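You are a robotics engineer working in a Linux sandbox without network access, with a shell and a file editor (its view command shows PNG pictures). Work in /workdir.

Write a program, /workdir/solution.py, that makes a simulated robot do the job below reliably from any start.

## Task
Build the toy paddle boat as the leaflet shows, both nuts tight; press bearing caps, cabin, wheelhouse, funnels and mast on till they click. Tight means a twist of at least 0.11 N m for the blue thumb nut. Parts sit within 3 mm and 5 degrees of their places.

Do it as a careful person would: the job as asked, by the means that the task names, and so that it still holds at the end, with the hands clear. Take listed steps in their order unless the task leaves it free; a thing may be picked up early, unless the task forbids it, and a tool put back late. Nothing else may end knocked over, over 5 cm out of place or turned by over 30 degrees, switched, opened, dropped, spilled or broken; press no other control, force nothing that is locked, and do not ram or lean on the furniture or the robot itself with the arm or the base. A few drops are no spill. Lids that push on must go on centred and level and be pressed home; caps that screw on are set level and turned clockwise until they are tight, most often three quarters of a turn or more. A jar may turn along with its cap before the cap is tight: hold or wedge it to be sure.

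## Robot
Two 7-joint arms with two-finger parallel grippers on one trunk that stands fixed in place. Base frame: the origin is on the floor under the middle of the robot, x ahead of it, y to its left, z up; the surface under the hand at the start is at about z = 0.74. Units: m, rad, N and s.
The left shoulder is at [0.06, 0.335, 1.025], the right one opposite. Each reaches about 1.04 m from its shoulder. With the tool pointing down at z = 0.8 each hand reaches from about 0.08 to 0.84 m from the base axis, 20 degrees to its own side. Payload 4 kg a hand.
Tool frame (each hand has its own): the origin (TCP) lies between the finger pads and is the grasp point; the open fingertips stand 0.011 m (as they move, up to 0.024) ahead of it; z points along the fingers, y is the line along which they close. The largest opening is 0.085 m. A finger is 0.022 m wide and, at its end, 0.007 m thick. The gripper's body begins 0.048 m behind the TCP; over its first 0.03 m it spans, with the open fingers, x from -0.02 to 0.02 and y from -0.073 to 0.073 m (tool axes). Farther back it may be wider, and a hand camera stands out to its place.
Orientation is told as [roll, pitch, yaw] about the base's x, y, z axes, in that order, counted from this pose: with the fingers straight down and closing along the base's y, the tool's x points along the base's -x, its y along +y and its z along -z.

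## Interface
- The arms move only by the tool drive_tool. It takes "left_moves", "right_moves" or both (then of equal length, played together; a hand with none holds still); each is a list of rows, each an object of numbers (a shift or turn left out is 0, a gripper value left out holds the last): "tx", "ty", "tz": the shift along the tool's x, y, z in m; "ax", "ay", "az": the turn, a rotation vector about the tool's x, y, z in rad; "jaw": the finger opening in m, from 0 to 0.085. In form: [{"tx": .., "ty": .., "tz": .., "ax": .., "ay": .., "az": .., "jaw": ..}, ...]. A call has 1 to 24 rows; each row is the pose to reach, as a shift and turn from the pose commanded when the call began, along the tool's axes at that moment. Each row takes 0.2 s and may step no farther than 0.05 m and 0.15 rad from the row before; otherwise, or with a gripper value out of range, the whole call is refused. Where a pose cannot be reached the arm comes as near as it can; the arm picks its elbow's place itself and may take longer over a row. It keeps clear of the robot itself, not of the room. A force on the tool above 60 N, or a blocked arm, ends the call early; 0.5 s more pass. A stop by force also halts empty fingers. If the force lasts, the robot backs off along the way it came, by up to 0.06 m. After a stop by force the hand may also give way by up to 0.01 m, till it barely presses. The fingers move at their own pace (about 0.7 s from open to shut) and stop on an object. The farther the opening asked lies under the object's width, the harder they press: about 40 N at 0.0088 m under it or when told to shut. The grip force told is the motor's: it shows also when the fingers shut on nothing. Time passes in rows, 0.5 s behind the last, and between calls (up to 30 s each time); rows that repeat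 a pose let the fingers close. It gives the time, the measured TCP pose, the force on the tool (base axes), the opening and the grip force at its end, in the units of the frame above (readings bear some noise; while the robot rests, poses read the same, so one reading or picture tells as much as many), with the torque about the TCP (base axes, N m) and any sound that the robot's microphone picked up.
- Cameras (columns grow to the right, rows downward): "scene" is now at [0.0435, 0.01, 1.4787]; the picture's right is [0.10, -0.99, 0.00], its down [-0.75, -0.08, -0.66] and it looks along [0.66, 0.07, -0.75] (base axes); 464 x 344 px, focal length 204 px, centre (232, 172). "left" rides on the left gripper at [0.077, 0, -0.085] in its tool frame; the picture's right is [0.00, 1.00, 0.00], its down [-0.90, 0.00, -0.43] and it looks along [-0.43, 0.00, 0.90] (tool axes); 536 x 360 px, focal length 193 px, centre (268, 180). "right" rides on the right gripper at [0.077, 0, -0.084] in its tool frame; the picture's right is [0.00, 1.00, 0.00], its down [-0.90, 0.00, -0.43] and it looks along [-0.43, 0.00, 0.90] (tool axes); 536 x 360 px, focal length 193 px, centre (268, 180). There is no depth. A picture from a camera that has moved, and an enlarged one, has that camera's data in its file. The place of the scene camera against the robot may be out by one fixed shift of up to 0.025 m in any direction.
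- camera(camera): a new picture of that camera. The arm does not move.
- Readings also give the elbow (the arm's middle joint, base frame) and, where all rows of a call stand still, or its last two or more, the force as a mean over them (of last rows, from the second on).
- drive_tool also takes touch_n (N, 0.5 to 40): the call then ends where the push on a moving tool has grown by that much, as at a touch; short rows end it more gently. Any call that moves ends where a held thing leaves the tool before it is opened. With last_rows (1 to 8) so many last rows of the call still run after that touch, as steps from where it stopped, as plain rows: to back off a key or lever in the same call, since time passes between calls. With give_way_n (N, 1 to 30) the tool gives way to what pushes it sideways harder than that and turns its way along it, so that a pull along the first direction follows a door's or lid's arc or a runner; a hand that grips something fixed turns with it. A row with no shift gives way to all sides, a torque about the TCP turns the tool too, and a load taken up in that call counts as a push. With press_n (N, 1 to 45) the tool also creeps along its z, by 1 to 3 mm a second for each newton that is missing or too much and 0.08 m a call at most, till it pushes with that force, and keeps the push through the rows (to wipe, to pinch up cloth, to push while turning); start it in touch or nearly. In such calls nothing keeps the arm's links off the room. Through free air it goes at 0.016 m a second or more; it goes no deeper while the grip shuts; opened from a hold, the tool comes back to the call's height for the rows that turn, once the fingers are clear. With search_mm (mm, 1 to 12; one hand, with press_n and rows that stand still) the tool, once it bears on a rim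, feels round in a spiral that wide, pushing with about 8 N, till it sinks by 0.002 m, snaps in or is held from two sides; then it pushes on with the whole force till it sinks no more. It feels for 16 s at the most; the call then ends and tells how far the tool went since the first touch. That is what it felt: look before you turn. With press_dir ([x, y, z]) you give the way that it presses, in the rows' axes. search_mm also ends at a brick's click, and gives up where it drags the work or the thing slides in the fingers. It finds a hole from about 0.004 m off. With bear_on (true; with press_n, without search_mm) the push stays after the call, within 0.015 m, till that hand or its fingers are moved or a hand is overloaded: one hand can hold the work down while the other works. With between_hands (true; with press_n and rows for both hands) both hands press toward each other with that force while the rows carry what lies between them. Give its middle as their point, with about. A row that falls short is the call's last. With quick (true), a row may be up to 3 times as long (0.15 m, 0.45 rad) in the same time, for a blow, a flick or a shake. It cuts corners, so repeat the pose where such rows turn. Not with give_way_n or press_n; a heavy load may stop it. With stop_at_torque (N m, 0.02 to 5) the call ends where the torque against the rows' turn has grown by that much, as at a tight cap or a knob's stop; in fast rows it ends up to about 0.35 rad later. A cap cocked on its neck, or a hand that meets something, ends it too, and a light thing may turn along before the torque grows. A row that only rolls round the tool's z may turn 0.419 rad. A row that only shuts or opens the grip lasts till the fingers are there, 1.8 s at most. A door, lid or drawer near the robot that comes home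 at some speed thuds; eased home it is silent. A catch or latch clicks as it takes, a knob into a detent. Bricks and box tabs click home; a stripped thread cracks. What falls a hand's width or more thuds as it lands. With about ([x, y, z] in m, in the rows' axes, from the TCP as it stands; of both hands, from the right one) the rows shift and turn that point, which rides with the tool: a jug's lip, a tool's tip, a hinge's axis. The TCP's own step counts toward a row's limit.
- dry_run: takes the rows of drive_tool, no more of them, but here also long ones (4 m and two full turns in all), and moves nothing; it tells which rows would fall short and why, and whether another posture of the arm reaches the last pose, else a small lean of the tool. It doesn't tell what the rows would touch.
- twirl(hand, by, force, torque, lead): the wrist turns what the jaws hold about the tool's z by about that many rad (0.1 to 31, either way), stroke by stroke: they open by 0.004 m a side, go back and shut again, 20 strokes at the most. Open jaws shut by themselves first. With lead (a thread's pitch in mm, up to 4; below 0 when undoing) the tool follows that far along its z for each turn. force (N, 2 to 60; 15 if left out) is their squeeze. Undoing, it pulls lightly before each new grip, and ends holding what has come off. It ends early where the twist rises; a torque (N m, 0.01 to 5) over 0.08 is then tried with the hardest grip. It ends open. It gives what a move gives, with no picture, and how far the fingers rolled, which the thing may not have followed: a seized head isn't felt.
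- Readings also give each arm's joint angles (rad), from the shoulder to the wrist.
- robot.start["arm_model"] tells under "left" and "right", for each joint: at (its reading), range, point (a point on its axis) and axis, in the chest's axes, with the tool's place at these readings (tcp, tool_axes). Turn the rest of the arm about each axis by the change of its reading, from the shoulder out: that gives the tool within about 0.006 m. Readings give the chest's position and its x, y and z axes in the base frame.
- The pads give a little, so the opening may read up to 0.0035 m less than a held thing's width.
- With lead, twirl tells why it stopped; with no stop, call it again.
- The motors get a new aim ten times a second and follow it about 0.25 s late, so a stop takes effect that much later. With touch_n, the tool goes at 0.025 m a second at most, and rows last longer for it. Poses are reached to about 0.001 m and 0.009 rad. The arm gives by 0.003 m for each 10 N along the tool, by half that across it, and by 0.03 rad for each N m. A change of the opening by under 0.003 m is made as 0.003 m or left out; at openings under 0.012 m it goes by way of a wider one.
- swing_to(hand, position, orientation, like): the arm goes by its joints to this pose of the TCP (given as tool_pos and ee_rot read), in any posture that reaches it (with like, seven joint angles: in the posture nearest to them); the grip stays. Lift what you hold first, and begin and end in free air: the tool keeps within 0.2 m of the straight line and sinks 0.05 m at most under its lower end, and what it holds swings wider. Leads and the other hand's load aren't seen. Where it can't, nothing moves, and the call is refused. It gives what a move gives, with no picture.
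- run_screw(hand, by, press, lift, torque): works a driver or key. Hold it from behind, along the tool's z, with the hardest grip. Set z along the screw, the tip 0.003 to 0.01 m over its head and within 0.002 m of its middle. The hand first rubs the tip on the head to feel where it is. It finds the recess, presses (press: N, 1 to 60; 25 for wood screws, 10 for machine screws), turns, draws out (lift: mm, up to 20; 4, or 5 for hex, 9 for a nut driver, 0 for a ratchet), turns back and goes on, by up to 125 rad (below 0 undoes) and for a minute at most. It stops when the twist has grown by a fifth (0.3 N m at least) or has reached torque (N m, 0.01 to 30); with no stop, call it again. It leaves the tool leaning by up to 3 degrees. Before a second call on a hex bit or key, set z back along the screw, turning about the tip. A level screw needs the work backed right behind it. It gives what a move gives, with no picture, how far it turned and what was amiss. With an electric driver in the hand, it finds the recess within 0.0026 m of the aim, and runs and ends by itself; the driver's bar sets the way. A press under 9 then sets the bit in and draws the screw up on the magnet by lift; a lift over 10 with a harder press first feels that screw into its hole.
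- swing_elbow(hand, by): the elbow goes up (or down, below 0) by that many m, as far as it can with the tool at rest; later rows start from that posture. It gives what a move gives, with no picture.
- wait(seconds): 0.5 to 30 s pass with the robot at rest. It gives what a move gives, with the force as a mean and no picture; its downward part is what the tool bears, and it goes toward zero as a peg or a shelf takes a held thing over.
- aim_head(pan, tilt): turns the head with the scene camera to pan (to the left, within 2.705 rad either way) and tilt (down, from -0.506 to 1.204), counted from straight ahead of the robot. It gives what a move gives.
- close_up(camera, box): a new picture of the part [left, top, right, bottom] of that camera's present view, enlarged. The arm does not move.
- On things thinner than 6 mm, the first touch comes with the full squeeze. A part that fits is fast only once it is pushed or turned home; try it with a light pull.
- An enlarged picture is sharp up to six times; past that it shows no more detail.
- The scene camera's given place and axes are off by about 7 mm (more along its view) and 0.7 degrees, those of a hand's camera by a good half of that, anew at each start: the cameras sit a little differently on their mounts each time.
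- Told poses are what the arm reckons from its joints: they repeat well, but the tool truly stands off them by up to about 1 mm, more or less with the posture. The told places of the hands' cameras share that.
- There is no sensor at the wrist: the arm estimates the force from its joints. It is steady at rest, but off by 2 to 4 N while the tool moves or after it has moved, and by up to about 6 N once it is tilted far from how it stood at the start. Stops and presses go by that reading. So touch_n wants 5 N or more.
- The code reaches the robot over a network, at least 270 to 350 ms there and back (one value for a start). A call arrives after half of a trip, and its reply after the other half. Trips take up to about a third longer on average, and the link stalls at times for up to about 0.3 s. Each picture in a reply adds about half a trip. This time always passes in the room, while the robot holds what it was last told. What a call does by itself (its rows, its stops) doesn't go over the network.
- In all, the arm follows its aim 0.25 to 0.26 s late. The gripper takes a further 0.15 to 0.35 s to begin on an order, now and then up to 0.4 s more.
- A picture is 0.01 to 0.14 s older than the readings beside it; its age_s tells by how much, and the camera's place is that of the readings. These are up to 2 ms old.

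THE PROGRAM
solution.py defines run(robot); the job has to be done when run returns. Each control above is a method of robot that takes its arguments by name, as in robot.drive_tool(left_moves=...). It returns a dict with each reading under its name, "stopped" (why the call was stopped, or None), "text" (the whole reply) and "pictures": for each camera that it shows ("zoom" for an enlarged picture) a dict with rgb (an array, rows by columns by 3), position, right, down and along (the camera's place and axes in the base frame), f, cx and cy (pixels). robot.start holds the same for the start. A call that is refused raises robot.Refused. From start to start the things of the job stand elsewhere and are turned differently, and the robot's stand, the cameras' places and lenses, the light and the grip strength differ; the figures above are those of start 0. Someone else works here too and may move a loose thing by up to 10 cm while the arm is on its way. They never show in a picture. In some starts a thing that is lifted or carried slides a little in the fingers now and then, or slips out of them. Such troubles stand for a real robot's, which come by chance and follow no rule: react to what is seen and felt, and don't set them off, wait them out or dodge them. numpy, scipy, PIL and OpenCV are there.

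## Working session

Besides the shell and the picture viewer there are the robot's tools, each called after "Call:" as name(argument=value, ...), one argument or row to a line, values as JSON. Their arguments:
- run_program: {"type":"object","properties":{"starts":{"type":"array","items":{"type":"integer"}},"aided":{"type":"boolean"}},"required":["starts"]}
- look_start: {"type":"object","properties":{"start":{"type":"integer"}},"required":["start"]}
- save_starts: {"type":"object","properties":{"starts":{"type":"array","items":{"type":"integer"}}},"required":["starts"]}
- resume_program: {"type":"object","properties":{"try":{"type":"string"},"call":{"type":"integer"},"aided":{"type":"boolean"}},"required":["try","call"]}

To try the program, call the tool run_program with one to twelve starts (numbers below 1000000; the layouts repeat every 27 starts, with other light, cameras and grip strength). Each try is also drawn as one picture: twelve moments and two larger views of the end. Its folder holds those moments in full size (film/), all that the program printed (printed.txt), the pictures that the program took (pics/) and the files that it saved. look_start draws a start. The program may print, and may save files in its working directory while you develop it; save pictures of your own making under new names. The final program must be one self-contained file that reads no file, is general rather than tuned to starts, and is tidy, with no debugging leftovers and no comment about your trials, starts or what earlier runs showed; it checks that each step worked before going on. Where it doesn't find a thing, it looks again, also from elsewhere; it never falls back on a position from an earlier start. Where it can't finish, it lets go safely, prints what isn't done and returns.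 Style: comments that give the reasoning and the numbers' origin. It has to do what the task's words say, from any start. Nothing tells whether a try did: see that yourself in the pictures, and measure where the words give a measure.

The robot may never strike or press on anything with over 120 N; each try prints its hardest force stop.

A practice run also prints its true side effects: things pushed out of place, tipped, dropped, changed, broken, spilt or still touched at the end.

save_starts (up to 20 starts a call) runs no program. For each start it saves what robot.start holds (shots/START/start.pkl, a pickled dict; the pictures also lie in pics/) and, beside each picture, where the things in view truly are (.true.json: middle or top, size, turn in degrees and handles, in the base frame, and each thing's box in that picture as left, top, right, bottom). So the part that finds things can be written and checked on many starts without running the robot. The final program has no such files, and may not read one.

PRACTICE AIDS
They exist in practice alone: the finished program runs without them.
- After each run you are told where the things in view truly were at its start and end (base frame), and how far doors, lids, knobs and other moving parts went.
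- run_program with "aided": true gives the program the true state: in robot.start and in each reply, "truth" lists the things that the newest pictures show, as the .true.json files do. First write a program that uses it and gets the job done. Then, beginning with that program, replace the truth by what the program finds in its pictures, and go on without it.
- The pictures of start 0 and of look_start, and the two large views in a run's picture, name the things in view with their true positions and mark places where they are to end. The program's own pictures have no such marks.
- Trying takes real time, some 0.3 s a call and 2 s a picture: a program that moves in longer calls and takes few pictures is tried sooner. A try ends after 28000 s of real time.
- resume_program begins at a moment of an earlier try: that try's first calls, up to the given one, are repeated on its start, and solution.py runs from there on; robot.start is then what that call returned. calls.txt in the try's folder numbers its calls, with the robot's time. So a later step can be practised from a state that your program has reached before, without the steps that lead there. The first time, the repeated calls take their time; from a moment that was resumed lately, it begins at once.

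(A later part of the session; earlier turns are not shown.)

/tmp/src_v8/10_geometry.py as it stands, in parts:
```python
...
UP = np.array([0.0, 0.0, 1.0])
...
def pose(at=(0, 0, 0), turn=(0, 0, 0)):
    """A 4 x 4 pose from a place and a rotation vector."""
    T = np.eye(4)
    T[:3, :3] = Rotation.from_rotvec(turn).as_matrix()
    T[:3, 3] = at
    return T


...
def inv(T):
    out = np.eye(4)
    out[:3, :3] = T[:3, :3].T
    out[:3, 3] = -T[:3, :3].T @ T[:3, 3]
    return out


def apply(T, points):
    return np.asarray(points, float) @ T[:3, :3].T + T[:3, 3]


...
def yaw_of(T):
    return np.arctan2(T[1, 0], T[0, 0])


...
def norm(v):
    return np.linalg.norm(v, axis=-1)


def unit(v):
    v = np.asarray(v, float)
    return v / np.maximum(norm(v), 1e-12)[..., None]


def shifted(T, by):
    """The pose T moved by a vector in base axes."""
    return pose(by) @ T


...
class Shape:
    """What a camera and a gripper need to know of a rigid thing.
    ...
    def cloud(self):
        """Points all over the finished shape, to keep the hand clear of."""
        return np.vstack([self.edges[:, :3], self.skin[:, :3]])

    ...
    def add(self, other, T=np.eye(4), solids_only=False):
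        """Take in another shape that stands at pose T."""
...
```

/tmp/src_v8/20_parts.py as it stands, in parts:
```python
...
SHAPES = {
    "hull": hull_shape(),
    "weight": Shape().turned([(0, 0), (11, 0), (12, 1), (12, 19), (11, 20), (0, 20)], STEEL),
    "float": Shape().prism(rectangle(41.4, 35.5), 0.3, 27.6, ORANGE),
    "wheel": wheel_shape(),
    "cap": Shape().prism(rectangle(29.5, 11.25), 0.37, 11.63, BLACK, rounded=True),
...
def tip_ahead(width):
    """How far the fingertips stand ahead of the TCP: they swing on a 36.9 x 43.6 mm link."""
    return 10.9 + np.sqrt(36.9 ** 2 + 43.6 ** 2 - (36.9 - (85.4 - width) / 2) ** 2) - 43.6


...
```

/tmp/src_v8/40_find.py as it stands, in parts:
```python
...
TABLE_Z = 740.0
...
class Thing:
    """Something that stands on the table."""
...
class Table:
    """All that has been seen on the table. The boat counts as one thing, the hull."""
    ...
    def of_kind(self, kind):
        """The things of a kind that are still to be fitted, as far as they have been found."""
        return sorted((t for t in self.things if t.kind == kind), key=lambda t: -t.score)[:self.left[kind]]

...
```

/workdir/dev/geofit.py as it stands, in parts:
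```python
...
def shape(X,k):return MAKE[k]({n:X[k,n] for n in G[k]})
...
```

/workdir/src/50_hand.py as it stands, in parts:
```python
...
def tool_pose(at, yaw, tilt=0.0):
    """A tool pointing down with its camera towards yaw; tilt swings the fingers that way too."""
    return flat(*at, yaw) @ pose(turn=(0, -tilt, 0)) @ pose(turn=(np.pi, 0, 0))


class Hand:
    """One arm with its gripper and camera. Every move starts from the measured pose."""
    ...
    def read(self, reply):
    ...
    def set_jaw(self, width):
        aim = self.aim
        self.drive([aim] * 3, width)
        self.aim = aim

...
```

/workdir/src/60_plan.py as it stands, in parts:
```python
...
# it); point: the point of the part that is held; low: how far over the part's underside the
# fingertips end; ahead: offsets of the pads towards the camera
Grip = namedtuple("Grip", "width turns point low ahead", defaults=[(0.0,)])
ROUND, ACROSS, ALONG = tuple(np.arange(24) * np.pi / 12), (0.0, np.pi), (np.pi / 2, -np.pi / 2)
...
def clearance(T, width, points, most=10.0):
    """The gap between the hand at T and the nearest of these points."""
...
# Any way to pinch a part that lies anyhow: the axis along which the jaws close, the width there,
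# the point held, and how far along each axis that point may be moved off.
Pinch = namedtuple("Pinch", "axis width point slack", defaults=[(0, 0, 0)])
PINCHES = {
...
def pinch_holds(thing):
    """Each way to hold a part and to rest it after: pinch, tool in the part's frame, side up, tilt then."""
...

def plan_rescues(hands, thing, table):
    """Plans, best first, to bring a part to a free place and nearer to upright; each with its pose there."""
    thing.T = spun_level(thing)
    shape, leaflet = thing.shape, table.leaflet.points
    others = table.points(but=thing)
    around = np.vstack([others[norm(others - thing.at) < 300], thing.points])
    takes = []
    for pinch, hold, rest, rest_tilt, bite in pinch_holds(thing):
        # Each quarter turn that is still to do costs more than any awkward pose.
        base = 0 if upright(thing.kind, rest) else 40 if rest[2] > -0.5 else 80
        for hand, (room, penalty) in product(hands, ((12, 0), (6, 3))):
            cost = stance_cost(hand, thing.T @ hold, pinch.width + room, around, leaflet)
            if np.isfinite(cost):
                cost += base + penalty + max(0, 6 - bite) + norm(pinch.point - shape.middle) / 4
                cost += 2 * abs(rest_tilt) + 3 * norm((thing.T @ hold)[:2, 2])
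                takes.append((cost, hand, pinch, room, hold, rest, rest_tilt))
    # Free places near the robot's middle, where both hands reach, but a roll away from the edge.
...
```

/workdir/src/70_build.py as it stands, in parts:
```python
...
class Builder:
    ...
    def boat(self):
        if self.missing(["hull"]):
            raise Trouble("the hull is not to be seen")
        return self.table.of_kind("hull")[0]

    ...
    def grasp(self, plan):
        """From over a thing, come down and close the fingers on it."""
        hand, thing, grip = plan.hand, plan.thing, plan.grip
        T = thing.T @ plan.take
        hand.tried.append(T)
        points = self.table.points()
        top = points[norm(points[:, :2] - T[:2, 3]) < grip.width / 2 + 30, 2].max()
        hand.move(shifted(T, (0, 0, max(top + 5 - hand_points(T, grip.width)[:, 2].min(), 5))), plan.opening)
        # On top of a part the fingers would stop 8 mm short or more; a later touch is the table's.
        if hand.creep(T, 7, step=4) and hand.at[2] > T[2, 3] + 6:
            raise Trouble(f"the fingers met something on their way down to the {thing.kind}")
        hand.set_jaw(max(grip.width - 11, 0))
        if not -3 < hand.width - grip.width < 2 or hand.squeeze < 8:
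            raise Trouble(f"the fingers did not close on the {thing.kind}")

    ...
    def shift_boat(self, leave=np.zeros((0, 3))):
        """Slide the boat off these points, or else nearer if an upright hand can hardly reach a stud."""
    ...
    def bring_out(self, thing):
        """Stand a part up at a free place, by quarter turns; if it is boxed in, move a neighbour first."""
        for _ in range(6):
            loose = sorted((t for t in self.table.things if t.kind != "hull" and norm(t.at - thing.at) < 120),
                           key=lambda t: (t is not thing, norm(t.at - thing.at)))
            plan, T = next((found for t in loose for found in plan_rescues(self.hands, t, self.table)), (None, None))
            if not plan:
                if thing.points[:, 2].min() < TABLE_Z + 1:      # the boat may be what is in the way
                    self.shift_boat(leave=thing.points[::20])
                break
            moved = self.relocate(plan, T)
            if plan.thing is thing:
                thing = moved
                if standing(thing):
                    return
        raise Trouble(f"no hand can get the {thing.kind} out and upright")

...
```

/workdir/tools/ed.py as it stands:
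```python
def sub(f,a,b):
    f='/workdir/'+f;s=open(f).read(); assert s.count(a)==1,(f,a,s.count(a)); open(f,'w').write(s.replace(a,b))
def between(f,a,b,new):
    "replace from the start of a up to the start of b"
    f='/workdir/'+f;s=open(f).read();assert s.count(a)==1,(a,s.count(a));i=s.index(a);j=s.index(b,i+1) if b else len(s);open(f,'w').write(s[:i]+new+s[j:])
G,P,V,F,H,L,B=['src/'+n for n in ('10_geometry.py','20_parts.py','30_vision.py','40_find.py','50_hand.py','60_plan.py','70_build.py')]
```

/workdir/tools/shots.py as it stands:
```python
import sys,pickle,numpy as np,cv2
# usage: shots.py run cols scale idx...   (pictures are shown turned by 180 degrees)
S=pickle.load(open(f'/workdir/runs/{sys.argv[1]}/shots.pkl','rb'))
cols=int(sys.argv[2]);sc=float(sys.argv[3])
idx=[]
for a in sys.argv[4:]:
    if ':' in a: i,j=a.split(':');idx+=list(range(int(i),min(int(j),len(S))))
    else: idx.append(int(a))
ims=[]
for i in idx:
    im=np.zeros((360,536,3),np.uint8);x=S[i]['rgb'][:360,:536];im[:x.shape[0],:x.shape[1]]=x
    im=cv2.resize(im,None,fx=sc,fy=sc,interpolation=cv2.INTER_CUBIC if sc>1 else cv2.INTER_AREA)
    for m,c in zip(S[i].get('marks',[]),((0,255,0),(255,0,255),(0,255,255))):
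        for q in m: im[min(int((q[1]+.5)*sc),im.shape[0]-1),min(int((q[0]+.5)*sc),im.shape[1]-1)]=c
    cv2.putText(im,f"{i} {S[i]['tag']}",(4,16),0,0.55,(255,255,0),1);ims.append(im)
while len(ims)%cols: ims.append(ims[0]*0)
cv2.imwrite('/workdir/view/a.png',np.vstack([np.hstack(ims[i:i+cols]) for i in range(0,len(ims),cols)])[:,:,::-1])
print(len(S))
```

```bash
cd /workdir && python3 - <<'E'
exec(open('tools/ed.py').read())
sub(L,'''def plan_rescues(hands, thing, table):
''','''def skew_holds(thing):
    """Holds like pinch_holds', but at any heading, for a part that lies caged in or on the boat.

    The pads then meet its corners, which will do where those lie opposite, within 20 degrees.
    """
    points = thing.points
    spots = (points.mean(0), points[points[:, 2] > points[:, 2].max() - 12].mean(0))
    for at, yaw, tilt, ahead, deep in product(spots, ROUND, (0, 0.3, -0.3), (0, 6, -6), (2, 7)):
        tips = tool_pose(at, yaw, tilt) @ pose((ahead, 0, deep))
        q = apply(inv(tips), points)
        q = q[(np.abs(q[:, 0]) < 11) & (q[:, 2] < 0)]       # what lies between the pads
        if len(q):
            low, high = q[:, 1].min(), q[:, 1].max()
            contacts = np.array([q[np.abs(q[:, 1] - y) < 1].mean(0)[::2] for y in (low, high)])
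            width, bite = high - low, min(11 - np.abs(contacts[:, 0]).max(), -contacts[:, 1].max())
            if width < 72 and bite > 2 and norm(contacts[1] - contacts[0]) < 0.36 * width:
                hold = inv(thing.T) @ tips @ pose((0, (low + high) / 2, -tip_ahead(width)))
                yield Pinch(1, width, apply(inv(thing.T), at), give=0.4 * width), hold, thing.T[2, :3], tilt, bite


def plan_rescues(hands, thing, table, holds):
''')
sub(L,"in pinch_holds(thing):\n        # Each","in holds(thing):\n        # Each")
sub(L,'''# the point held, and how far along each axis that point may be moved off.
Pinch = namedtuple("Pinch", "axis width point slack", defaults=[(0, 0, 0)])''','''# the point held, how far along each axis that point may be moved off, and give as above.
Pinch = namedtuple("Pinch", "axis width point slack give", defaults=[(0, 0, 0), 0.0])''')
sub(L,'''# fingertips end; ahead: offsets of the pads towards the camera
Grip = namedtuple("Grip", "width turns point low ahead", defaults=[(0.0,)])''','''# fingertips end; ahead: offsets of the pads towards the camera; give: how much narrower the
# part may get by turning in the jaws
Grip = namedtuple("Grip", "width turns point low ahead give", defaults=[(0.0,), 0.0])''')
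sub(B,'''        hand.set_jaw(max(grip.width - 11, 0))
        if not -3 < hand.width - grip.width < 2 or hand.squeeze < 8:''','''        hand.set_jaw(max(grip.width - grip.give - 11, 0))
        if not -3 - grip.give < hand.width - grip.width < 2 or hand.squeeze < 8:''')
between(B,"            plan, T = next((found for t in loose","                    self.shift_boat(leave=thing.points","""            on_table = thing.points[:, 2].min() < TABLE_Z + 1
            choices = product(loose, [pinch_holds]) if on_table else product([thing], [pinch_holds, skew_holds])
            plans = (found for t, holds in choices for found in plan_rescues(self.hands, t, self.table, holds))
            plan, T = next(plans, (None, None))
            if not plan:
                if on_table:        # the boat may be what is in the way
""")
E
grep -n "def bring_out" -A24 src/70_build.py; grep -n "checkpoint" runs/035_start162/log.txt | head -5;  grep -n "checkpoint" runs/025_start81/log.txt | head -8; ls tools; cat tools/res*.* 2>/dev/null
```

```text
543:    def bring_out(self, thing):
544-        """Stand a part up at a free place, by quarter turns; if it is boxed in, move a neighbour first."""
545-        for _ in range(6):
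546-            loose = sorted((t for t in self.table.things if t.kind != "hull" and norm(t.at - thing.at) < 120),
547-                           key=lambda t: (t is not thing, norm(t.at - thing.at)))
548-            on_table = thing.points[:, 2].min() < TABLE_Z + 1
549-            choices = product(loose, [pinch_holds]) if on_table else product([thing], [pinch_holds, skew_holds])
550-            plans = (found for t, holds in choices for found in plan_rescues(self.hands, t, self.table, holds))
551-            plan, T = next(plans, (None, None))
552-            if not plan:
553-                if on_table:        # the boat may be what is in the way
554-                    self.shift_boat(leave=thing.points[::20])
555-                break
556-            moved = self.relocate(plan, T)
557-            if plan.thing is thing:
558-                thing = moved
559-                if standing(thing):
560-                    return
561-        raise Trouble(f"no hand can get the {thing.kind} out and upright")
562-
563-    # ------------------------------------------------------------ the whole job
564-
565-    def free_hands(self):
566-        """Take the hands off the boat, put back what they hold and park them."""
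567-        for hand in self.hands:
40:== checkpoint survey call 37
50:== checkpoint recover weight call 40
103:== checkpoint recover weight call 81
183:== checkpoint recover weight call 126
263:== checkpoint recover weight call 171
40:== checkpoint survey call 37
84:== checkpoint step 0 call 66
115:== checkpoint step 1 call 86
135:== checkpoint recover float call 98
209:== checkpoint recover float call 143
283:== checkpoint recover float call 188
357:== checkpoint recover float call 233
431:== checkpoint recover float call 278
closes.py
ed.py
ends.py
final.py
joints.py
mk.sh
mk0.sh
montage.py
nut.py
res.sh
resn.py
shots.py
slides.py
#!/bin/bash
# res.sh RUN CALL exp.py : development build that resumes from a checkpoint
cd /workdir; cat src/[0-9]*.py $3 dev/harness.py > solution.py
echo "STATE='$(base64 -w0 runs/$1/ck_$2.pkl)';BASE=$2" >> solution.py; python3 -m py_compile solution.py
# resn.py exp.py RUN:CALL ... : development build that holds several checkpoints
import sys,glob,base64,pickle
s=''.join(open(f).read() for f in sorted(glob.glob('/workdir/src/[0-9]*.py'))+[sys.argv[1],'/workdir/dev/harness.py'])
st=[]
for a in sys.argv[2:]:
    run,call=a.split(':');raw=open(f'/workdir/runs/{run}/ck_{call}.pkl','rb').read()
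    t=[float(l.split()[1]) for l in open(f'/workdir/runs/{run}/calls.txt') if l.split()[0]==call][0]
    st.append((t,[h['T'][:3,3].tolist() for h in pickle.loads(raw)['hands']],int(call),base64.b64encode(raw).decode()))
s+='''
STATES=%r
_run2=run
def run(robot):
    global STATE,BASE
    s=robot.start
    _,_,BASE,STATE=min(STATES,key=lambda x:abs(x[0]-s['time_s'])+norm(np.array([s['left_tool_pos'],s['right_tool_pos']])*1000-x[1]).sum())
    _run2(robot)
'''%st
open('/workdir/solution.py','w').write(s);compile(s,'s','exec')
```

```bash
cd /workdir && cat > dev/tskew.py <<'E'
exec(open('/workdir/dev/off.py').read())
def note(*a):pass
class R: pass
r=R();r.start=pickle.load(open('/workdir/shots/0/start.pkl','rb'))
hands=[Hand(r,'left'),Hand(r,'right')];rng=np.random.default_rng(int(sys.argv[1]))
def table_of(run,call):
    st=pickle.load(open(f'/workdir/runs/{run}/ck_{call}.pkl','rb'));tb=Table(st['leaflet']);whole=Shape()
    for k,T in st['fitted']: whole.add(SHAPES[k],T)
    tb.shapes['hull']=whole;tb.things=[Thing(k,tb.shapes[k],T,s) for k,T,s in st['things']];return tb
def test(tb,t):
    out=''
    for holds in (pinch_holds,skew_holds):
        t0=time.time();tb.things.append(t);p,T=next(plan_rescues(hands,t,tb,holds),(None,None));tb.things.remove(t)
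        out+=' | '+('NONE' if not p else '%s cost %.0f w %.1f open %.1f tilt %.2f yaw %.2f tcp %s'%(p.hand.side[0],p.cost,p.grip.width,p.opening,np.arcsin((t.T@p.take)[2,0]),yaw_of(t.T@p.take),(t.T@p.take)[:3,3]-apply(t.T,t.shape.middle)))+' %.0fs'%(time.time()-t0)
        if p and holds is pinch_holds: break
    return out
tb=table_of('035_start162',126);sh=SHAPES['weight']
ax=np.array([669.64,81.34,763.72]);
for yaw in (142.8,):
    z=np.array([np.sin(np.radians(107.9))*np.cos(np.radians(yaw)),np.sin(np.radians(107.9))*np.sin(np.radians(yaw)),np.cos(np.radians(107.9))])
    y=unit(np.cross(UP,z));T=np.eye(4);T[:3,:3]=np.column_stack([np.cross(y,z),y,z]);T[:3,3]=ax-T[:3,:3]@sh.middle
    print('162',yaw_of(tb.of_kind('hull')[0].T),test(tb,Thing('weight',sh,T)),flush=True)
for kind,call in (('weight',126),('float',126),('cap',126),('funnel',2500),('purple sailor',2500),('ring',2500),('nut',2500)):
    cks=sorted(int(f.split('_')[-1][:-4]) for f in glob.glob('/workdir/runs/035_start162/ck_*'))
    tb=table_of('035_start162',max(c for c in cks if c<=call));boat=tb.of_kind('hull')[0];tree=cKDTree(boat.points);sh=SHAPES[kind]
    for rep in range(6):
        best=None;xy=apply(boat.T,(rng.uniform(-75,70),rng.uniform(-33,33),0))
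        for k in range(60):      # lowest of some random drops
            R0=np.eye(4);R0[:3,:3]=Rotation.random(random_state=rng).as_matrix()
            T=shifted(R0,xy+(*rng.normal(0,5,2),0)-apply(R0,sh.middle));pts=apply(T,sh.cloud[::2]);z=150
            while z>0:
                d=tree.query(pts+(0,0,z))[0].min()
                if d<1.9:break
                z-=max(d-1.8,.5)
            if z>8 and (best is None or z<best[0]): best=(z,shifted(T,(0,0,z)))
        t=Thing(kind,sh,best[1]);print(kind,apply(inv(boat.T),apply(t.T,sh.middle)),t.T[2,:3],test(tb,t),flush=True)
E
OMP_NUM_THREADS=1 timeout 560 python3 dev/tskew.py 0
```

```text
162 -1.2715215458339182  | NONE 9s | l cost 56 w 30.0 open 42.0 tilt -0.00 yaw -1.31 tcp [ 0.01  0.01 16.67] 3s
weight [16.09 -8.51 21.59] [ 0.09 -0.51  0.86]  | l cost 13 w 24.0 open 36.0 tilt 0.00 yaw -0.44 tcp [ 1.87  1.85 18.45] 13s
weight [-9.46 -1.36 19.66] [ 0.91  0.14 -0.39]  | l cost 18 w 24.0 open 36.0 tilt 0.00 yaw -1.33 tcp [ 0.65 -2.59 18.19] 13s
weight [-43.04 -27.71  22.55] [-0.33  0.79  0.52]  | l cost 20 w 24.0 open 36.0 tilt 0.00 yaw -0.14 tcp [10.25 -6.46 21.75] 8s
weight [-73.55  26.32  20.68] [-0.14 -0.83 -0.54]  | NONE 9s | NONE 4s
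weight [-60.58  27.42  23.06] [ 0.75  0.45 -0.49]  | r cost 28 w 24.0 open 36.0 tilt 0.00 yaw 2.58 tcp [-14.43  -2.4   20.03] 9s
weight [-54.9    5.72  20.02] [-0.28  0.88 -0.38]  | l cost 64 w 24.0 open 30.0 tilt 0.00 yaw 0.59 tcp [-2.44 -7.12 18.53] 11s
float [27.12 15.22 55.61] [ 0.27 -0.94 -0.21]  | r cost 27 w 41.8 open 53.8 tilt -0.53 yaw -2.47 tcp [ -2.6  -12.46  22.84] 2s
float [-35.49  25.4   37.17] [ 0.94 -0.34  0.11]  | r cost 28 w 35.7 open 47.7 tilt -0.51 yaw -2.76 tcp [-7.08  9.96 30.86] 3s
float [ 10.   -16.01  30.21] [0.16 0.21 0.97]  | l cost 22 w 41.8 open 53.8 tilt 0.30 yaw -0.80 tcp [ 5.42  0.25 26.89] 3s
float [-52.97   8.29  29.87] [-0.01 -0.26  0.97]  | r cost 15 w 35.7 open 47.7 tilt 0.29 yaw 0.16 tcp [ 2.15 -6.77 26.21] 3s
float [-65.83 -25.23  41.72] [-0.56  0.31 -0.77]  | l cost 18 w 35.7 open 47.7 tilt 0.00 yaw -0.07 tcp [-5.91 10.08 29.27] 1s
float [ 9.37 20.06 29.69] [-0.02  1.    0.03]  | l cost 62 w 27.6 open 39.6 tilt -0.00 yaw 0.21 tcp [ 5.79  1.64 18.85] 4s
cap [-56.25  30.8   13.47] [-0.07 -0.35 -0.93]  | NONE 3s | NONE 5s
cap [ 66.76 -12.11  11.89] [-0.03  0.14  0.99]  | NONE 3s | l cost 23 w 31.2 open 37.2 tilt 0.30 yaw -1.83 tcp [ 1.58  6.18 20.61] 7s
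cap [ 4.96 16.8  17.43] [-0.03  0.08 -1.  ]  | r cost 68 w 11.8 open 23.8 tilt -0.30 yaw 3.06 tcp [-6.41  2.37 21.35] 3s
cap [37.92 20.11 12.11] [-0.   -0.99 -0.13]  | r cost 59 w 29.8 open 41.8 tilt 0.00 yaw 0.47 tcp [-0.03  0.06 21.69] 3s
cap [-13.4    8.54  15.97] [ 0.19 -0.61 -0.77]  | r cost 74 w 29.8 open 35.8 tilt -0.29 yaw 1.99 tcp [-7.11  3.35 24.24] 2s
cap [ 28.29 -21.16  16.27] [-0.2   0.22 -0.95]  | r cost 93 w 29.8 open 41.8 tilt -0.00 yaw 0.20 tcp [ 6.92 -2.58 19.39] 3s
funnel [62.8  19.29 60.74] [-0.96 -0.05 -0.27]  | l cost 53 w 37.9 open 49.9 tilt 0.29 yaw -0.92 tcp [ 4.53  2.36 18.16] 14s
funnel [26.71 -2.14 69.61] [0.48 0.86 0.17]  | r cost 27 w 18.8 open 30.8 tilt -0.53 yaw -2.33 tcp [ 1.56 -6.46 18.85] 19s
funnel [-43.5  -39.38  64.6 ] [ 0.33 -0.41 -0.85]  | l cost 61 w 18.8 open 30.8 tilt -0.42 yaw -2.14 tcp [-13.11   0.99  25.54] 39s
funnel [  8.54 -14.3  111.75] [-0.86 -0.28 -0.44]  | l cost 59 w 18.8 open 30.8 tilt -0.44 yaw -1.63 tcp [-4.65 -3.27 16.88] 11s
funnel [-75.8   -0.03 108.61] [0.38 0.09 0.92]  | l cost 17 w 20.8 open 32.8 tilt 0.00 yaw 1.09 tcp [-2.53 -4.86 30.17] 29s
funnel [-17.42  11.79 150.  ] [0.09 0.99 0.09]  | l cost 22 w 18.8 open 30.8 tilt -0.26 yaw 0.09 tcp [-3.71  9.38 17.41] 5s
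purple sailor [18.02  3.38 70.69] [-0.34 -0.49 -0.8 ]  | r cost 68 w 17.4 open 29.4 tilt 0.54 yaw 0.59 tcp [  0.5  -14.11  20.5 ] 7s
purple sailor [68.42 29.83 52.09] [-0.95 -0.3  -0.  ]  | r cost 52 w 35.5 open 47.5 tilt -0.00 yaw 0.02 tcp [-0.    0.02 16.15] 11s
purple sailor [-10.28 -31.95 110.78] [0.03 0.99 0.15]  | r cost 23 w 17.4 open 29.4 tilt -0.26 yaw 1.95 tcp [-8.38 -5.43 17.54] 5s
purple sailor [  9.78  -1.39 106.91] [-0.19 -0.91  0.37]  | r cost 25 w 17.4 open 29.4 tilt -0.00 yaw 2.62 tcp [ 2.85 -7.04 18.78] 5s
purple sailor [17.34  4.05 61.1 ] [-0.1   0.07 -0.99]  | r cost 70 w 17.4 open 23.4 tilt 1.12 yaw 1.69 tcp [ -0.69 -20.53   7.67] 21s
purple sailor [-11.    25.4  110.56] [ 0.17 -0.97 -0.14]  | l cost 64 w 17.4 open 23.4 tilt 0.26 yaw -0.91 tcp [ 6.87  9.07 18.25] 4s
ring [-31.45 -28.43  92.  ] [-0.94 -0.23  0.24]  | l cost 20 w 34.0 open 46.0 tilt -0.53 yaw -2.72 tcp [-16.82  -1.29  12.55] 6s
ring [-88.63  -7.07  74.37] [ 0.8   0.07 -0.6 ]  | l cost 22 w 34.0 open 46.0 tilt 0.00 yaw -1.51 tcp [-8.19 -6.25 19.52] 6s
ring [ 41.26 -33.11  55.2 ] [-0.39 -0.46  0.8 ]  | r cost 20 w 34.0 open 46.0 tilt 0.29 yaw 1.53 tcp [-6.04  2.11 19.75] 13s
ring [-36.97  38.18  78.  ] [-0.32 -0.46 -0.83]  | l cost 13 w 34.0 open 46.0 tilt 0.00 yaw 0.15 tcp [ 6.11  6.66 19.29] 7s
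ring [54.48 27.45 52.13] [-0.12  0.29  0.95]  | l cost 19 w 34.0 open 46.0 tilt 0.00 yaw -0.33 tcp [ 7.18  0.83 19.87] 12s
ring [ 45.92 -10.63  62.98] [0.5  0.1  0.86]  | r cost 12 w 34.0 open 46.0 tilt -0.27 yaw -0.79 tcp [-7.2  -5.48 18.4 ] 10s
nut [-22.95 -38.38  84.3 ] [ 0.73 -0.64  0.24]  | r cost 56 w 18.0 open 30.0 tilt -0.00 yaw 0.62 tcp [-2.26 -7.17 18.79] 6s
nut [54.94 18.91 59.93] [ 0.75 -0.43  0.51]  | r cost 22 w 21.6 open 33.6 tilt 0.27 yaw 0.49 tcp [ 6.84 -6.39 19.21] 5s
nut [13.33 10.59 77.54] [0.03 0.31 0.95]  | NONE 11s | NONE 6s
nut [-65.94  40.29  55.61] [ 0.66  0.46 -0.6 ]  | l cost 61 w 21.6 open 33.6 tilt 0.29 yaw -2.65 tcp [ 1.3   5.19 17.48] 8s
nut [-20.    28.59 112.9 ] [-0.49 -0.87  0.03]  | r cost 35 w 21.6 open 27.6 tilt -0.30 yaw -3.10 tcp [-9.44 -0.4  20.44] 5s
nut [14.81 -7.87 55.77] [0.24 0.94 0.25]  | NONE 12s | NONE 13s
```

```bash
cd /workdir && bash tools/res.sh 035_start162 81 dev/inject.py && tail -c 100 solution.py
```

```text
AQos57v/AkaB5oF0MIAAAAAAAAAICUhpRSlIeUc3WMBG1vcmWUfZSMC3RocmVhZF9sZWZ0lEcAAAAAAAAAAHN1Lg==';BASE=81
```

Call:
resume_program(
  try="035_start162",
  call=81,
  aided=true,
)

```text
start 162: the program ran to its end; ended at 640 s after 163 calls; force stops 0; side effects: none; picture: runs/040_start162/film.png
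truly, at the start (base frame, m): red boat hull middle [0.728, 0.087, 0.767], turned -74.0 degrees; steel ballast weight middle [0.59, 0.256, 0.75], turned -108.0 degrees; steel ballast weight middle [0.573, 0.33, 0.75], turned -107.0 degrees; orange float block middle [0.675, 0.457, 0.754], turned -58.0 degrees; yellow paddle wheel middle [0.668, 0.304, 0.766], turned -80.0 degrees; cream deck middle [0.87, -0.263, 0.747], turned -92.0 degrees; green sailor middle [0.626, -0.22, 0.758], turned -110.0 degrees; purple sailor middle [0.586, -0.188, 0.758], turned -70.0 degrees; orange life ring middle [0.582, -0.018, 0.745], turned -80.0 degrees; black bearing cap middle [0.649, 0.393, 0.746], turned -65.0 degrees; black bearing cap middle [0.704, 0.387, 0.746], turned -87.0 degrees; blue thumb nut middle [0.723, -0.087, 0.749], turned -63.0 degrees; blue thumb nut middle [0.689, -0.226, 0.749], turned -72.0 degrees; white cabin middle [0.798, 0.317, 0.761], turned -76.0 degrees; blue wheelhouse middle [0.789, 0.444, 0.757], turned -106.0 degrees; red funnel middle [0.767, -0.162, 0.759], turned -72.0 degrees
truly, at the end (base frame, m): red boat hull middle [0.643, 0.057, 0.767], turned -76.0 degrees; steel ballast weight middle [0.59, 0.256, 0.75], turned -108.0 degrees; steel ballast weight middle [0.672, 0.031, 0.754], turned -109.0 degrees; orange float block middle [0.675, 0.457, 0.754], turned -58.0 degrees; yellow paddle wheel middle [0.668, 0.304, 0.766], turned -80.0 degrees; cream deck middle [0.87, -0.263, 0.747], turned -92.0 degrees; green sailor middle [0.626, -0.22, 0.758], turned -110.0 degrees; purple sailor middle [0.586, -0.188, 0.758], turned -70.0 degrees; orange life ring middle [0.582, -0.018, 0.745], turned -80.0 degrees; black bearing cap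 middle [0.649, 0.393, 0.746], turned -65.0 degrees; black bearing cap middle [0.704, 0.387, 0.746], turned -87.0 degrees; blue thumb nut middle [0.723, -0.087, 0.749], turned -63.0 degrees; blue thumb nut middle [0.689, -0.226, 0.749], turned -72.0 degrees; white cabin middle [0.798, 0.317, 0.761], turned -76.0 degrees; blue wheelhouse middle [0.789, 0.444, 0.757], turned -106.0 degrees; red funnel middle [0.767, -0.162, 0.759], turned -72.0 degrees
```

```bash
cd /workdir && d=$(ls -d runs/*_start162 | tail -1); echo $d; grep -v "^\*    pose" $d/log.txt | sed -n 36,140p | cut -c1-230
```

```text
runs/040_start162
  #117 picture 22 zoom 3.1
  #118 picture 23 zoom 2.9
* survey ['weight'] hull:0.55(654,27) deck:0.58(870,-263) wheel:0.54(668,304) float:0.60(675,457) cap:0.66(704,387) cap:0.69(649,394) weight:0.33(591,256) cabin:0.52(798,317) wheelh:0.51(790,445) ring:0.63(582,-18) funnel:0.57(704
* odd weight [array([670.33,  88.84]), array([603.36, 130.12]), array([678.6 , -79.21]), array([ 930.21, -132.33]), array([953.94, 300.15]), array([ 884.05, -131.66]), array([907.37, 300.84]), array([850.52,  49.42]), array([ 847.
  #119 l drive n=7 d=[-134.4, -51.4, 171.4, 366.9] jaw=0.085 -> [518.6 151.3 908.1] F [-0.4, 1.5, 1.4] Tz 0.09 w 85.2 0.1  
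  #120 picture 24 zoom 3.3
  #121 l drive n=5 d=[114.5, -104.9, 35.4, 0.6] jaw=0.085 -> [669.5 204.2 908.2] F [-1.2, 0.7, 0.5] Tz 0.22 w 85.2 0.1  
  #122 picture 25 zoom 3.7
  #123 l drive n=5 d=[66.5, 105.3, 20.8, 0.6] jaw=0.085 -> [694.4  79.3 907.4] F [-0.1, 0.2, 1.3] Tz 0.25 w 85.2 0.0  
  #124 picture 26 zoom 4.0
  #125 l drive n=5 d=[-66.9, 104.6, -21.2, -0.1] jaw=0.085 -> [590.3   9.6 908.6] F [0.0, 0.1, 1.1] Tz 0.29 w 85.2 0.1  
  #126 picture 27 zoom 3.7
* sight weight [670.33  88.84 760.  ] [668.53  78.34 771.  ] 0.391 [-0.95 -0.01  0.31] [669.74  80.66 763.85] 749.683
* rescue weight left 56.313 Pinch(axis=1, width=np.float64(29.960512766688566), point=array([ 0., -0., 10.]), slack=(0, 0, 0), give=np.float64(11.984205106675427)) 41.961 take [-0.  0. -1.] -1.309 put [-0.  0. -1.] -0.785 [ 598.29
  #127 l drive n=8 d=[23.4, -95.7, 83.7, 920.1] jaw=0.06 -> [669.6  81.4 834.9] F [-0.8, 0.6, 1.3] Tz 0.25 w 60.4 0.0  
  #128 picture 28 zoom 6.0
* stray 0.931 [-0.06  0.25 -0.06]
  #129 l drive n=2 d=[0.1, -0.1, 28.6, 6.0] jaw=0.041960512766688565 -> [669.2  81.4 806.2] F [-0.5, 1.5, 1.6] Tz 0.14 w 42.4 0.1  
  #130 l drive touch_n=7 n=8 d=[0.3, -0.2, 26.0, -0.1] -> [669.7  80.1 780.2] F [1.4, 0.1, 1.2] Tz 0.15 w 42.4 0.0  
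  #131 l drive n=3 d=[0.0, 0.0, 0.0, 0.0] jaw=0.0069763076600131415 -> [670.   80.1 781. ] F [1.3, 1.0, 2.4] Tz 0.18 w 32.4 55.7  
* TROUBLE the fingers did not close on the weight
  #132 l drive n=3 d=[0.0, 0.0, 0.0, 0.0] -> [670.   80.1 781. ] F [1.3, 1.0, 2.3] Tz 0.18 w 32.4 55.8  
  #133 l drive n=3 d=[0.0, 0.0, 0.0, 0.0] jaw=0.0364 -> [670.   80.1 780.7] F [-0.1, 0.7, 1.7] Tz 0.13 w 36.4 0.1  
  #134 l drive n=3 d=[0.5, -0.2, -70.3, 1.2] -> [670.1  79.9 851.1] F [-0.2, 0.6, 1.1] Tz 0.2 w 36.4 0.1  
  #135 r drive n=3 d=[0.0, 0.0, 0.0, 0.0] -> [ 520.2 -429.9 1010.3] F [0.7, 0.8, -0.1] Tz 0.14 w 85.2 0.0  
  #136 l drive n=12 d=[-376.5, 56.9, -159.3, -1315.5] -> [ 519.7  431.  1009.4] F [-0.4, 1.1, 1.8] Tz 0.14 w 36.4 0.0  
  #137 l drive n=6 d=[89.8, 100.6, -91.4, 1.2] jaw=0.085 -> [ 600.3  329.5 1109.5] F [0.4, 1.3, -0.9] Tz 0.11 w 84.8 0.0  
  #138 picture 29 zoom 1.0
  #139 picture 30 zoom 3.2
  #140 picture 31 zoom 2.9
  #141 l drive n=7 d=[0.2, 209.8, -0.5, -1.4] jaw=0.085 -> [ 599.5  120.2 1109.2] F [-0.6, 0.9, 1.5] Tz 0.32 w 84.8 0.0  
  #142 picture 32 zoom 1.0
  #143 picture 33 zoom 3.3
  #144 picture 34 zoom 2.9
  #145 l drive n=10 d=[-104.4, -309.9, 73.8, -0.6] -> [ 520.   430.7 1009.9] F [0.1, 0.6, 1.0] Tz 0.21 w 84.8 0.2  
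  #146 r drive n=11 d=[89.5, -340.1, -91.4, -0.6] jaw=0.085 -> [ 600.3  -89.5 1109.7] F [-1.3, 0.7, -1.1] Tz 0.01 w 85.2 0.0  
  #147 picture 35 zoom 1.0
  #148 picture 36 zoom 3.2
  #149 picture 37 zoom 2.8
  #150 picture 38 zoom 3.2
  #151 picture 39 zoom 2.8
  #152 r drive n=8 d=[0.2, 240.2, -0.1, -1.4] jaw=0.085 -> [ 600.1 -330.4 1110.7] F [-1.3, 1.4, -0.4] Tz 0.01 w 85.2 0.1  
  #153 picture 40 zoom 1.0
  #154 picture 41 zoom 3.2
  #155 picture 42 zoom 2.8
  #156 picture 43 zoom 3.0
  #157 picture 44 zoom 2.8
  #158 r drive n=6 d=[-104.5, 100.0, 74.2, -1.3] -> [ 520.2 -430.2 1009.5] F [0.3, 0.7, 0.2] Tz 0.14 w 85.2 0.0  
  #159 l drive n=5 d=[89.6, 30.3, -91.6, -0.6] jaw=0.085 -> [ 600.4  399.3 1109.6] F [-0.2, 0.3, 2.7] Tz 0.32 w 84.8 0.1  
  #160 picture 45 zoom 1.0
  #161 picture 46 zoom 3.3
  #162 picture 47 zoom 2.9
  #163 picture 48 zoom 3.2
  #164 picture 49 zoom 2.9
  #165 l drive n=9 d=[0.1, 299.7, -0.4, -0.6] jaw=0.085 -> [ 600.    99.8 1111. ] F [0.5, 0.9, 1.1] Tz 0.24 w 84.8 0.1  
  #166 picture 50 zoom 1.0
  #167 picture 51 zoom 3.1
  #168 picture 52 zoom 2.9
* survey ['weight'] hull:0.52(649,31) wheel:0.52(669,305) float:0.58(675,457) cap:0.66(704,388) cap:0.69(649,393) weight:0.33(591,257) cabin:0.53(799,318) wheelh:0.53(790,445) deck:0.61(870,-263) ring:0.62(582,-17) funnel:0.61(704
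* odd weight [array([668.73,  89.12]), array([604.9 , 134.72]), array([ 929.12, -132.13]), array([924.12, 299.7 ]), array([878.79, 300.86]), array([ 877.72, -130.83]), array([670.34, -77.97]), array([666.03, 278.04]), array([578.3
  #169 l drive n=7 d=[-136.2, -51.6, 171.2, 366.5] jaw=0.085 -> [516.8 151.4 908.7] F [-0.2, 1.1, 1.9] Tz 0.13 w 84.8 0.1  
  #170 picture 53 zoom 3.3
  #171 l drive n=5 d=[114.7, -104.8, 35.6, 1.6] jaw=0.085 -> [668.  203.8 907.8] F [0.1, 0.0, 1.6] Tz 0.19 w 84.8 0.0  
  #172 picture 54 zoom 3.7
  #173 l drive n=5 d=[66.6, 104.9, 20.8, -0.7] jaw=0.085 -> [692.8  80.1 908. ] F [0.2, 0.6, 0.8] Tz 0.05 w 84.8 0.0  
  #174 picture 55 zoom 4.0
  #175 l drive n=5 d=[-66.8, 104.9, -20.7, -1.1] jaw=0.085 -> [588.3   8.8 908.4] F [-1.3, 0.0, 0.6] Tz 0.25 w 84.8 0.1  
  #176 picture 56 zoom 3.7
* sight weight [668.73  89.12 760.  ] [666.99  78.54 770.53] 0.422 [-0.96 -0.03 -0.29] [667.98  80.38 762.49] 748.437
* rescue weight left 55.99 Pinch(axis=1, width=np.float64(29.647638875996336), point=array([ 0., -0., 10.]), slack=(0, 0, 0), give=np.float64(11.859055550398535)) 41.648 take [-0.  0. -1.] 0.262 put [-0.  0. -1.] -0.262 [605.42 -9
  #177 l drive n=7 d=[23.1, -95.8, 84.7, -638.1] jaw=0.06 -> [668.4  80.9 833.9] F [0.2, 0.0, 0.6] Tz 0.13 w 60.0 0.2  
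  #178 picture 57 zoom 6.0
* stray 0.99 [-0.1   0.96  0.04]
  #179 l drive n=2 d=[-0.0, -0.7, 28.4, -1.1] jaw=0.04164763887599634 -> [668.2  81.1 805.4] F [-1.1, 1.4, 1.3] Tz 0.24 w 42.0 0.1  
  #180 l drive touch_n=7 n=8 d=[-0.1, -0.1, 26.3, -0.9] -> [667.8  81.3 779.6] F [-0.6, -0.9, 2.0] Tz 0.35 w 42.0 0.0  
  #181 l drive n=3 d=[0.0, 0.0, 0.0, 0.0] jaw=0.006788583325597799 -> [667.9  81.5 779.8] F [0.7, 0.7, 2.2] Tz 0.26 w 29.6 55.5  
  #182 l drive n=3 d=[0.1, -0.3, -58.8, 2.3] -> [667.9  82.  839. ] F [-0.3, 0.3, 0.8] Tz 0.39 w 29.6 55.9  
  #183 l drive n=6 d=[-114.6, 157.5, 1.4, 524.6] -> [ 597.7 -100.8  838.6] F [-0.6, 1.4, 0.1] Tz 0.22 w 29.6 56.0  
  #184 l drive n=3 d=[-0.0, -0.6, 55.1, 0.6] -> [ 598.6 -100.1  783. ] F [0.7, 0.6, -0.6] Tz 0.3 w 29.6 55.9  
  #185 l drive touch_n=5 n=12 d=[-0.4, -0.0, 15.9, 0.6] -> [598.3 -99.9 771.3] F [0.3, 0.6, 3.2] Tz 0.36 w 29.6 56.2 stopped in row 11 (left hand): the force on the tool changed 
  #186 l drive n=3 d=[0.0, 0.0, 0.0, 0.0] jaw=0.0496 -> [598.3 -99.9 771.3] F [0.0, 0.7, 2.9] Tz 0.36 w 50.0 0.1  
  #187 l drive n=3 d=[-0.1, 0.2, -45.0, 0.0] -> [597.7 -99.6 816.2] F [1.0, 0.9, 0.6] Tz 0.3 w 50.0 0.1  
  #188 l drive n=2 d=[-0.4, 0.0, -17.9, 0.0] -> [597.5 -99.3 833.5] F [0.1, 0.9, 1.7] Tz -0.08 w 50.0 0.1  
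  #189 l drive n=16 d=[-213.2, -489.9, -178.7, -263.1] -> [ 519.6  430.3 1009.3] F [1.1, 0.4, -0.5] Tz 0.19 w 50.0 0.1  
  #190 r drive n=9 d=[-81.1, -260.8, 81.0, -401.9] jaw=0.085 -> [ 445.9 -169.8  921.2] F [-0.8, 0.8, -1.7] Tz 0.13 w 85.2 0.0  
  #191 picture 58 zoom 3.3
  #192 r drive n=5 d=[115.3, -104.8, 35.4, 2.3] jaw=0.085 -> [514.4 -25.2 921. ] F [-0.4, 1.5, -0.3] Tz 0.08 w 85.2 0.1  
  #193 picture 59 zoom 3.7
  #194 r drive n=5 d=[66.9, 105.1, 20.7, 1.5] jaw=0.085 -> [620.9 -94.  920.2] F [-0.6, 1.0, -0.4] Tz 0.04 w 85.2 0.0  
  #195 picture 60 zoom 4.0
  #196 r drive n=5 d=[-66.7, 104.7, -21.2, 0.8] jaw=0.085 -> [ 598.6 -217.5  921.4] F [-0.5, 1.1, -1.5] Tz 0.05 w 85.2 0.0  
  #197 picture 61 zoom 3.7
* sight weight [ 597.51 -100.    754.04] [ 644.01 -154.    751.54] 0.29 [ 1. -0.  0.] [ 648.98 -173.37  752.  ] 740.0
* rescue weight right 22.71 Pinch(axis=1, width=24.0, point=(0, 0, 10), slack=(0, 0, 6), give=0.0) 36.0 take [-0.43  0.   -0.9 ] -2.577 put [ 0.9   0.   -0.44] 1.571 [ 617.52 -320.    740.  ] [-0.  0.  1.]
  #198 r drive n=20 d=[34.6, -17.0, 53.0, 2720.8] jaw=0.06 -> [ 636.9 -183.1  880.6] F [-2.6, -0.1, -0.6] Tz 0.14 w 60.4 0.1  
  #199 r drive n=3 d=[-3.2, 0.5, 5.7, 270.5] jaw=0.06 -> [ 640.  -178.6  876.7] F [-1.9, -0.3, -0.4] Tz 0.11 w 60.4 0.0  
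  #200 r drive n=3 d=[23.7, -0.2, 49.0, 1.0] -> [ 640.1 -178.4  822.7] F [-2.0, 0.2, -0.8] Tz 0.13 w 60.4 0.1  
  #201 picture 62 zoom 4.8
* stray 0.864 [-0.3   0.23 -0.07]
  #202 r drive n=2 d=[7.5, 0.1, 15.0, -1.5] jaw=0.036 -> [ 639.8 -179.   806.1] F [-2.3, 0.2, -0.1] Tz 0.06 w 36.4 0.0  
  #203 r drive touch_n=7 n=11 d=[16.7, 0.1, 34.8, -0.0] -> [ 639.5 -179.   767.1] F [-1.1, 0.7, -1.9] Tz 0.08 w 36.4 0.0  
  #204 r drive n=3 d=[0.0, 0.0, 0.0, 0.0] jaw=0.013 -> [ 640.7 -178.8  767.3] F [-1.8, 0.6, -1.9] Tz 0.09 w 24.0 52.7  
  #205 r drive n=4 d=[-48.4, -0.5, -98.4, 0.0] -> [ 640.3 -179.   876.9] F [-2.1, 1.2, -2.4] Tz -0.09 w 24.0 52.7  
  #206 r drive n=20 d=[64.2, -82.5, -31.1, -2584.0] -> [ 624.7 -286.4  877.3] F [-4.0, 0.1, -2.1] Tz -0.21 w 24.0 53.0  
  #207 r drive n=10 d=[-12.6, 29.3, -37.6, -1207.4] -> [ 617.8 -335.3  876.9] F [-4.4, -0.2, -1.0] Tz -0.3 w 24.0 52.4  
```

```bash
cd /workdir && cat > /tmp/t.py <<'E'
exec(open('/workdir/dev/off.py').read())
st=pickle.load(open('/workdir/runs/035_start162/ck_126.pkl','rb'))
hull=[T for k,T,s in st['things'] if k=='hull'][0]
T=tool_pose((669.7,80.1,780.2),-1.309)
q=apply(inv(hull),apply(T,[(0,y,tip_ahead(42)) for y in (-28,-21,-15,15,21,28)]));print(q)
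for w in (42,36,31): print(w,clearance(T,w,apply(hull,SHAPES['hull'].cloud)))
E
python3 /tmp/t.py; python3 tools/shots.py 040_start162 2 1.3 28 57
```

```text
[[-43.14  58.55  18.88]
 [-43.41  51.55  18.88]
 [-43.63  45.56  18.88]
 [-44.76  15.58  18.88]
 [-44.98   9.58  18.88]
 [-45.24   2.59  18.88]]
42 3.1605854
36 0.1605854
31 0.0
73
```

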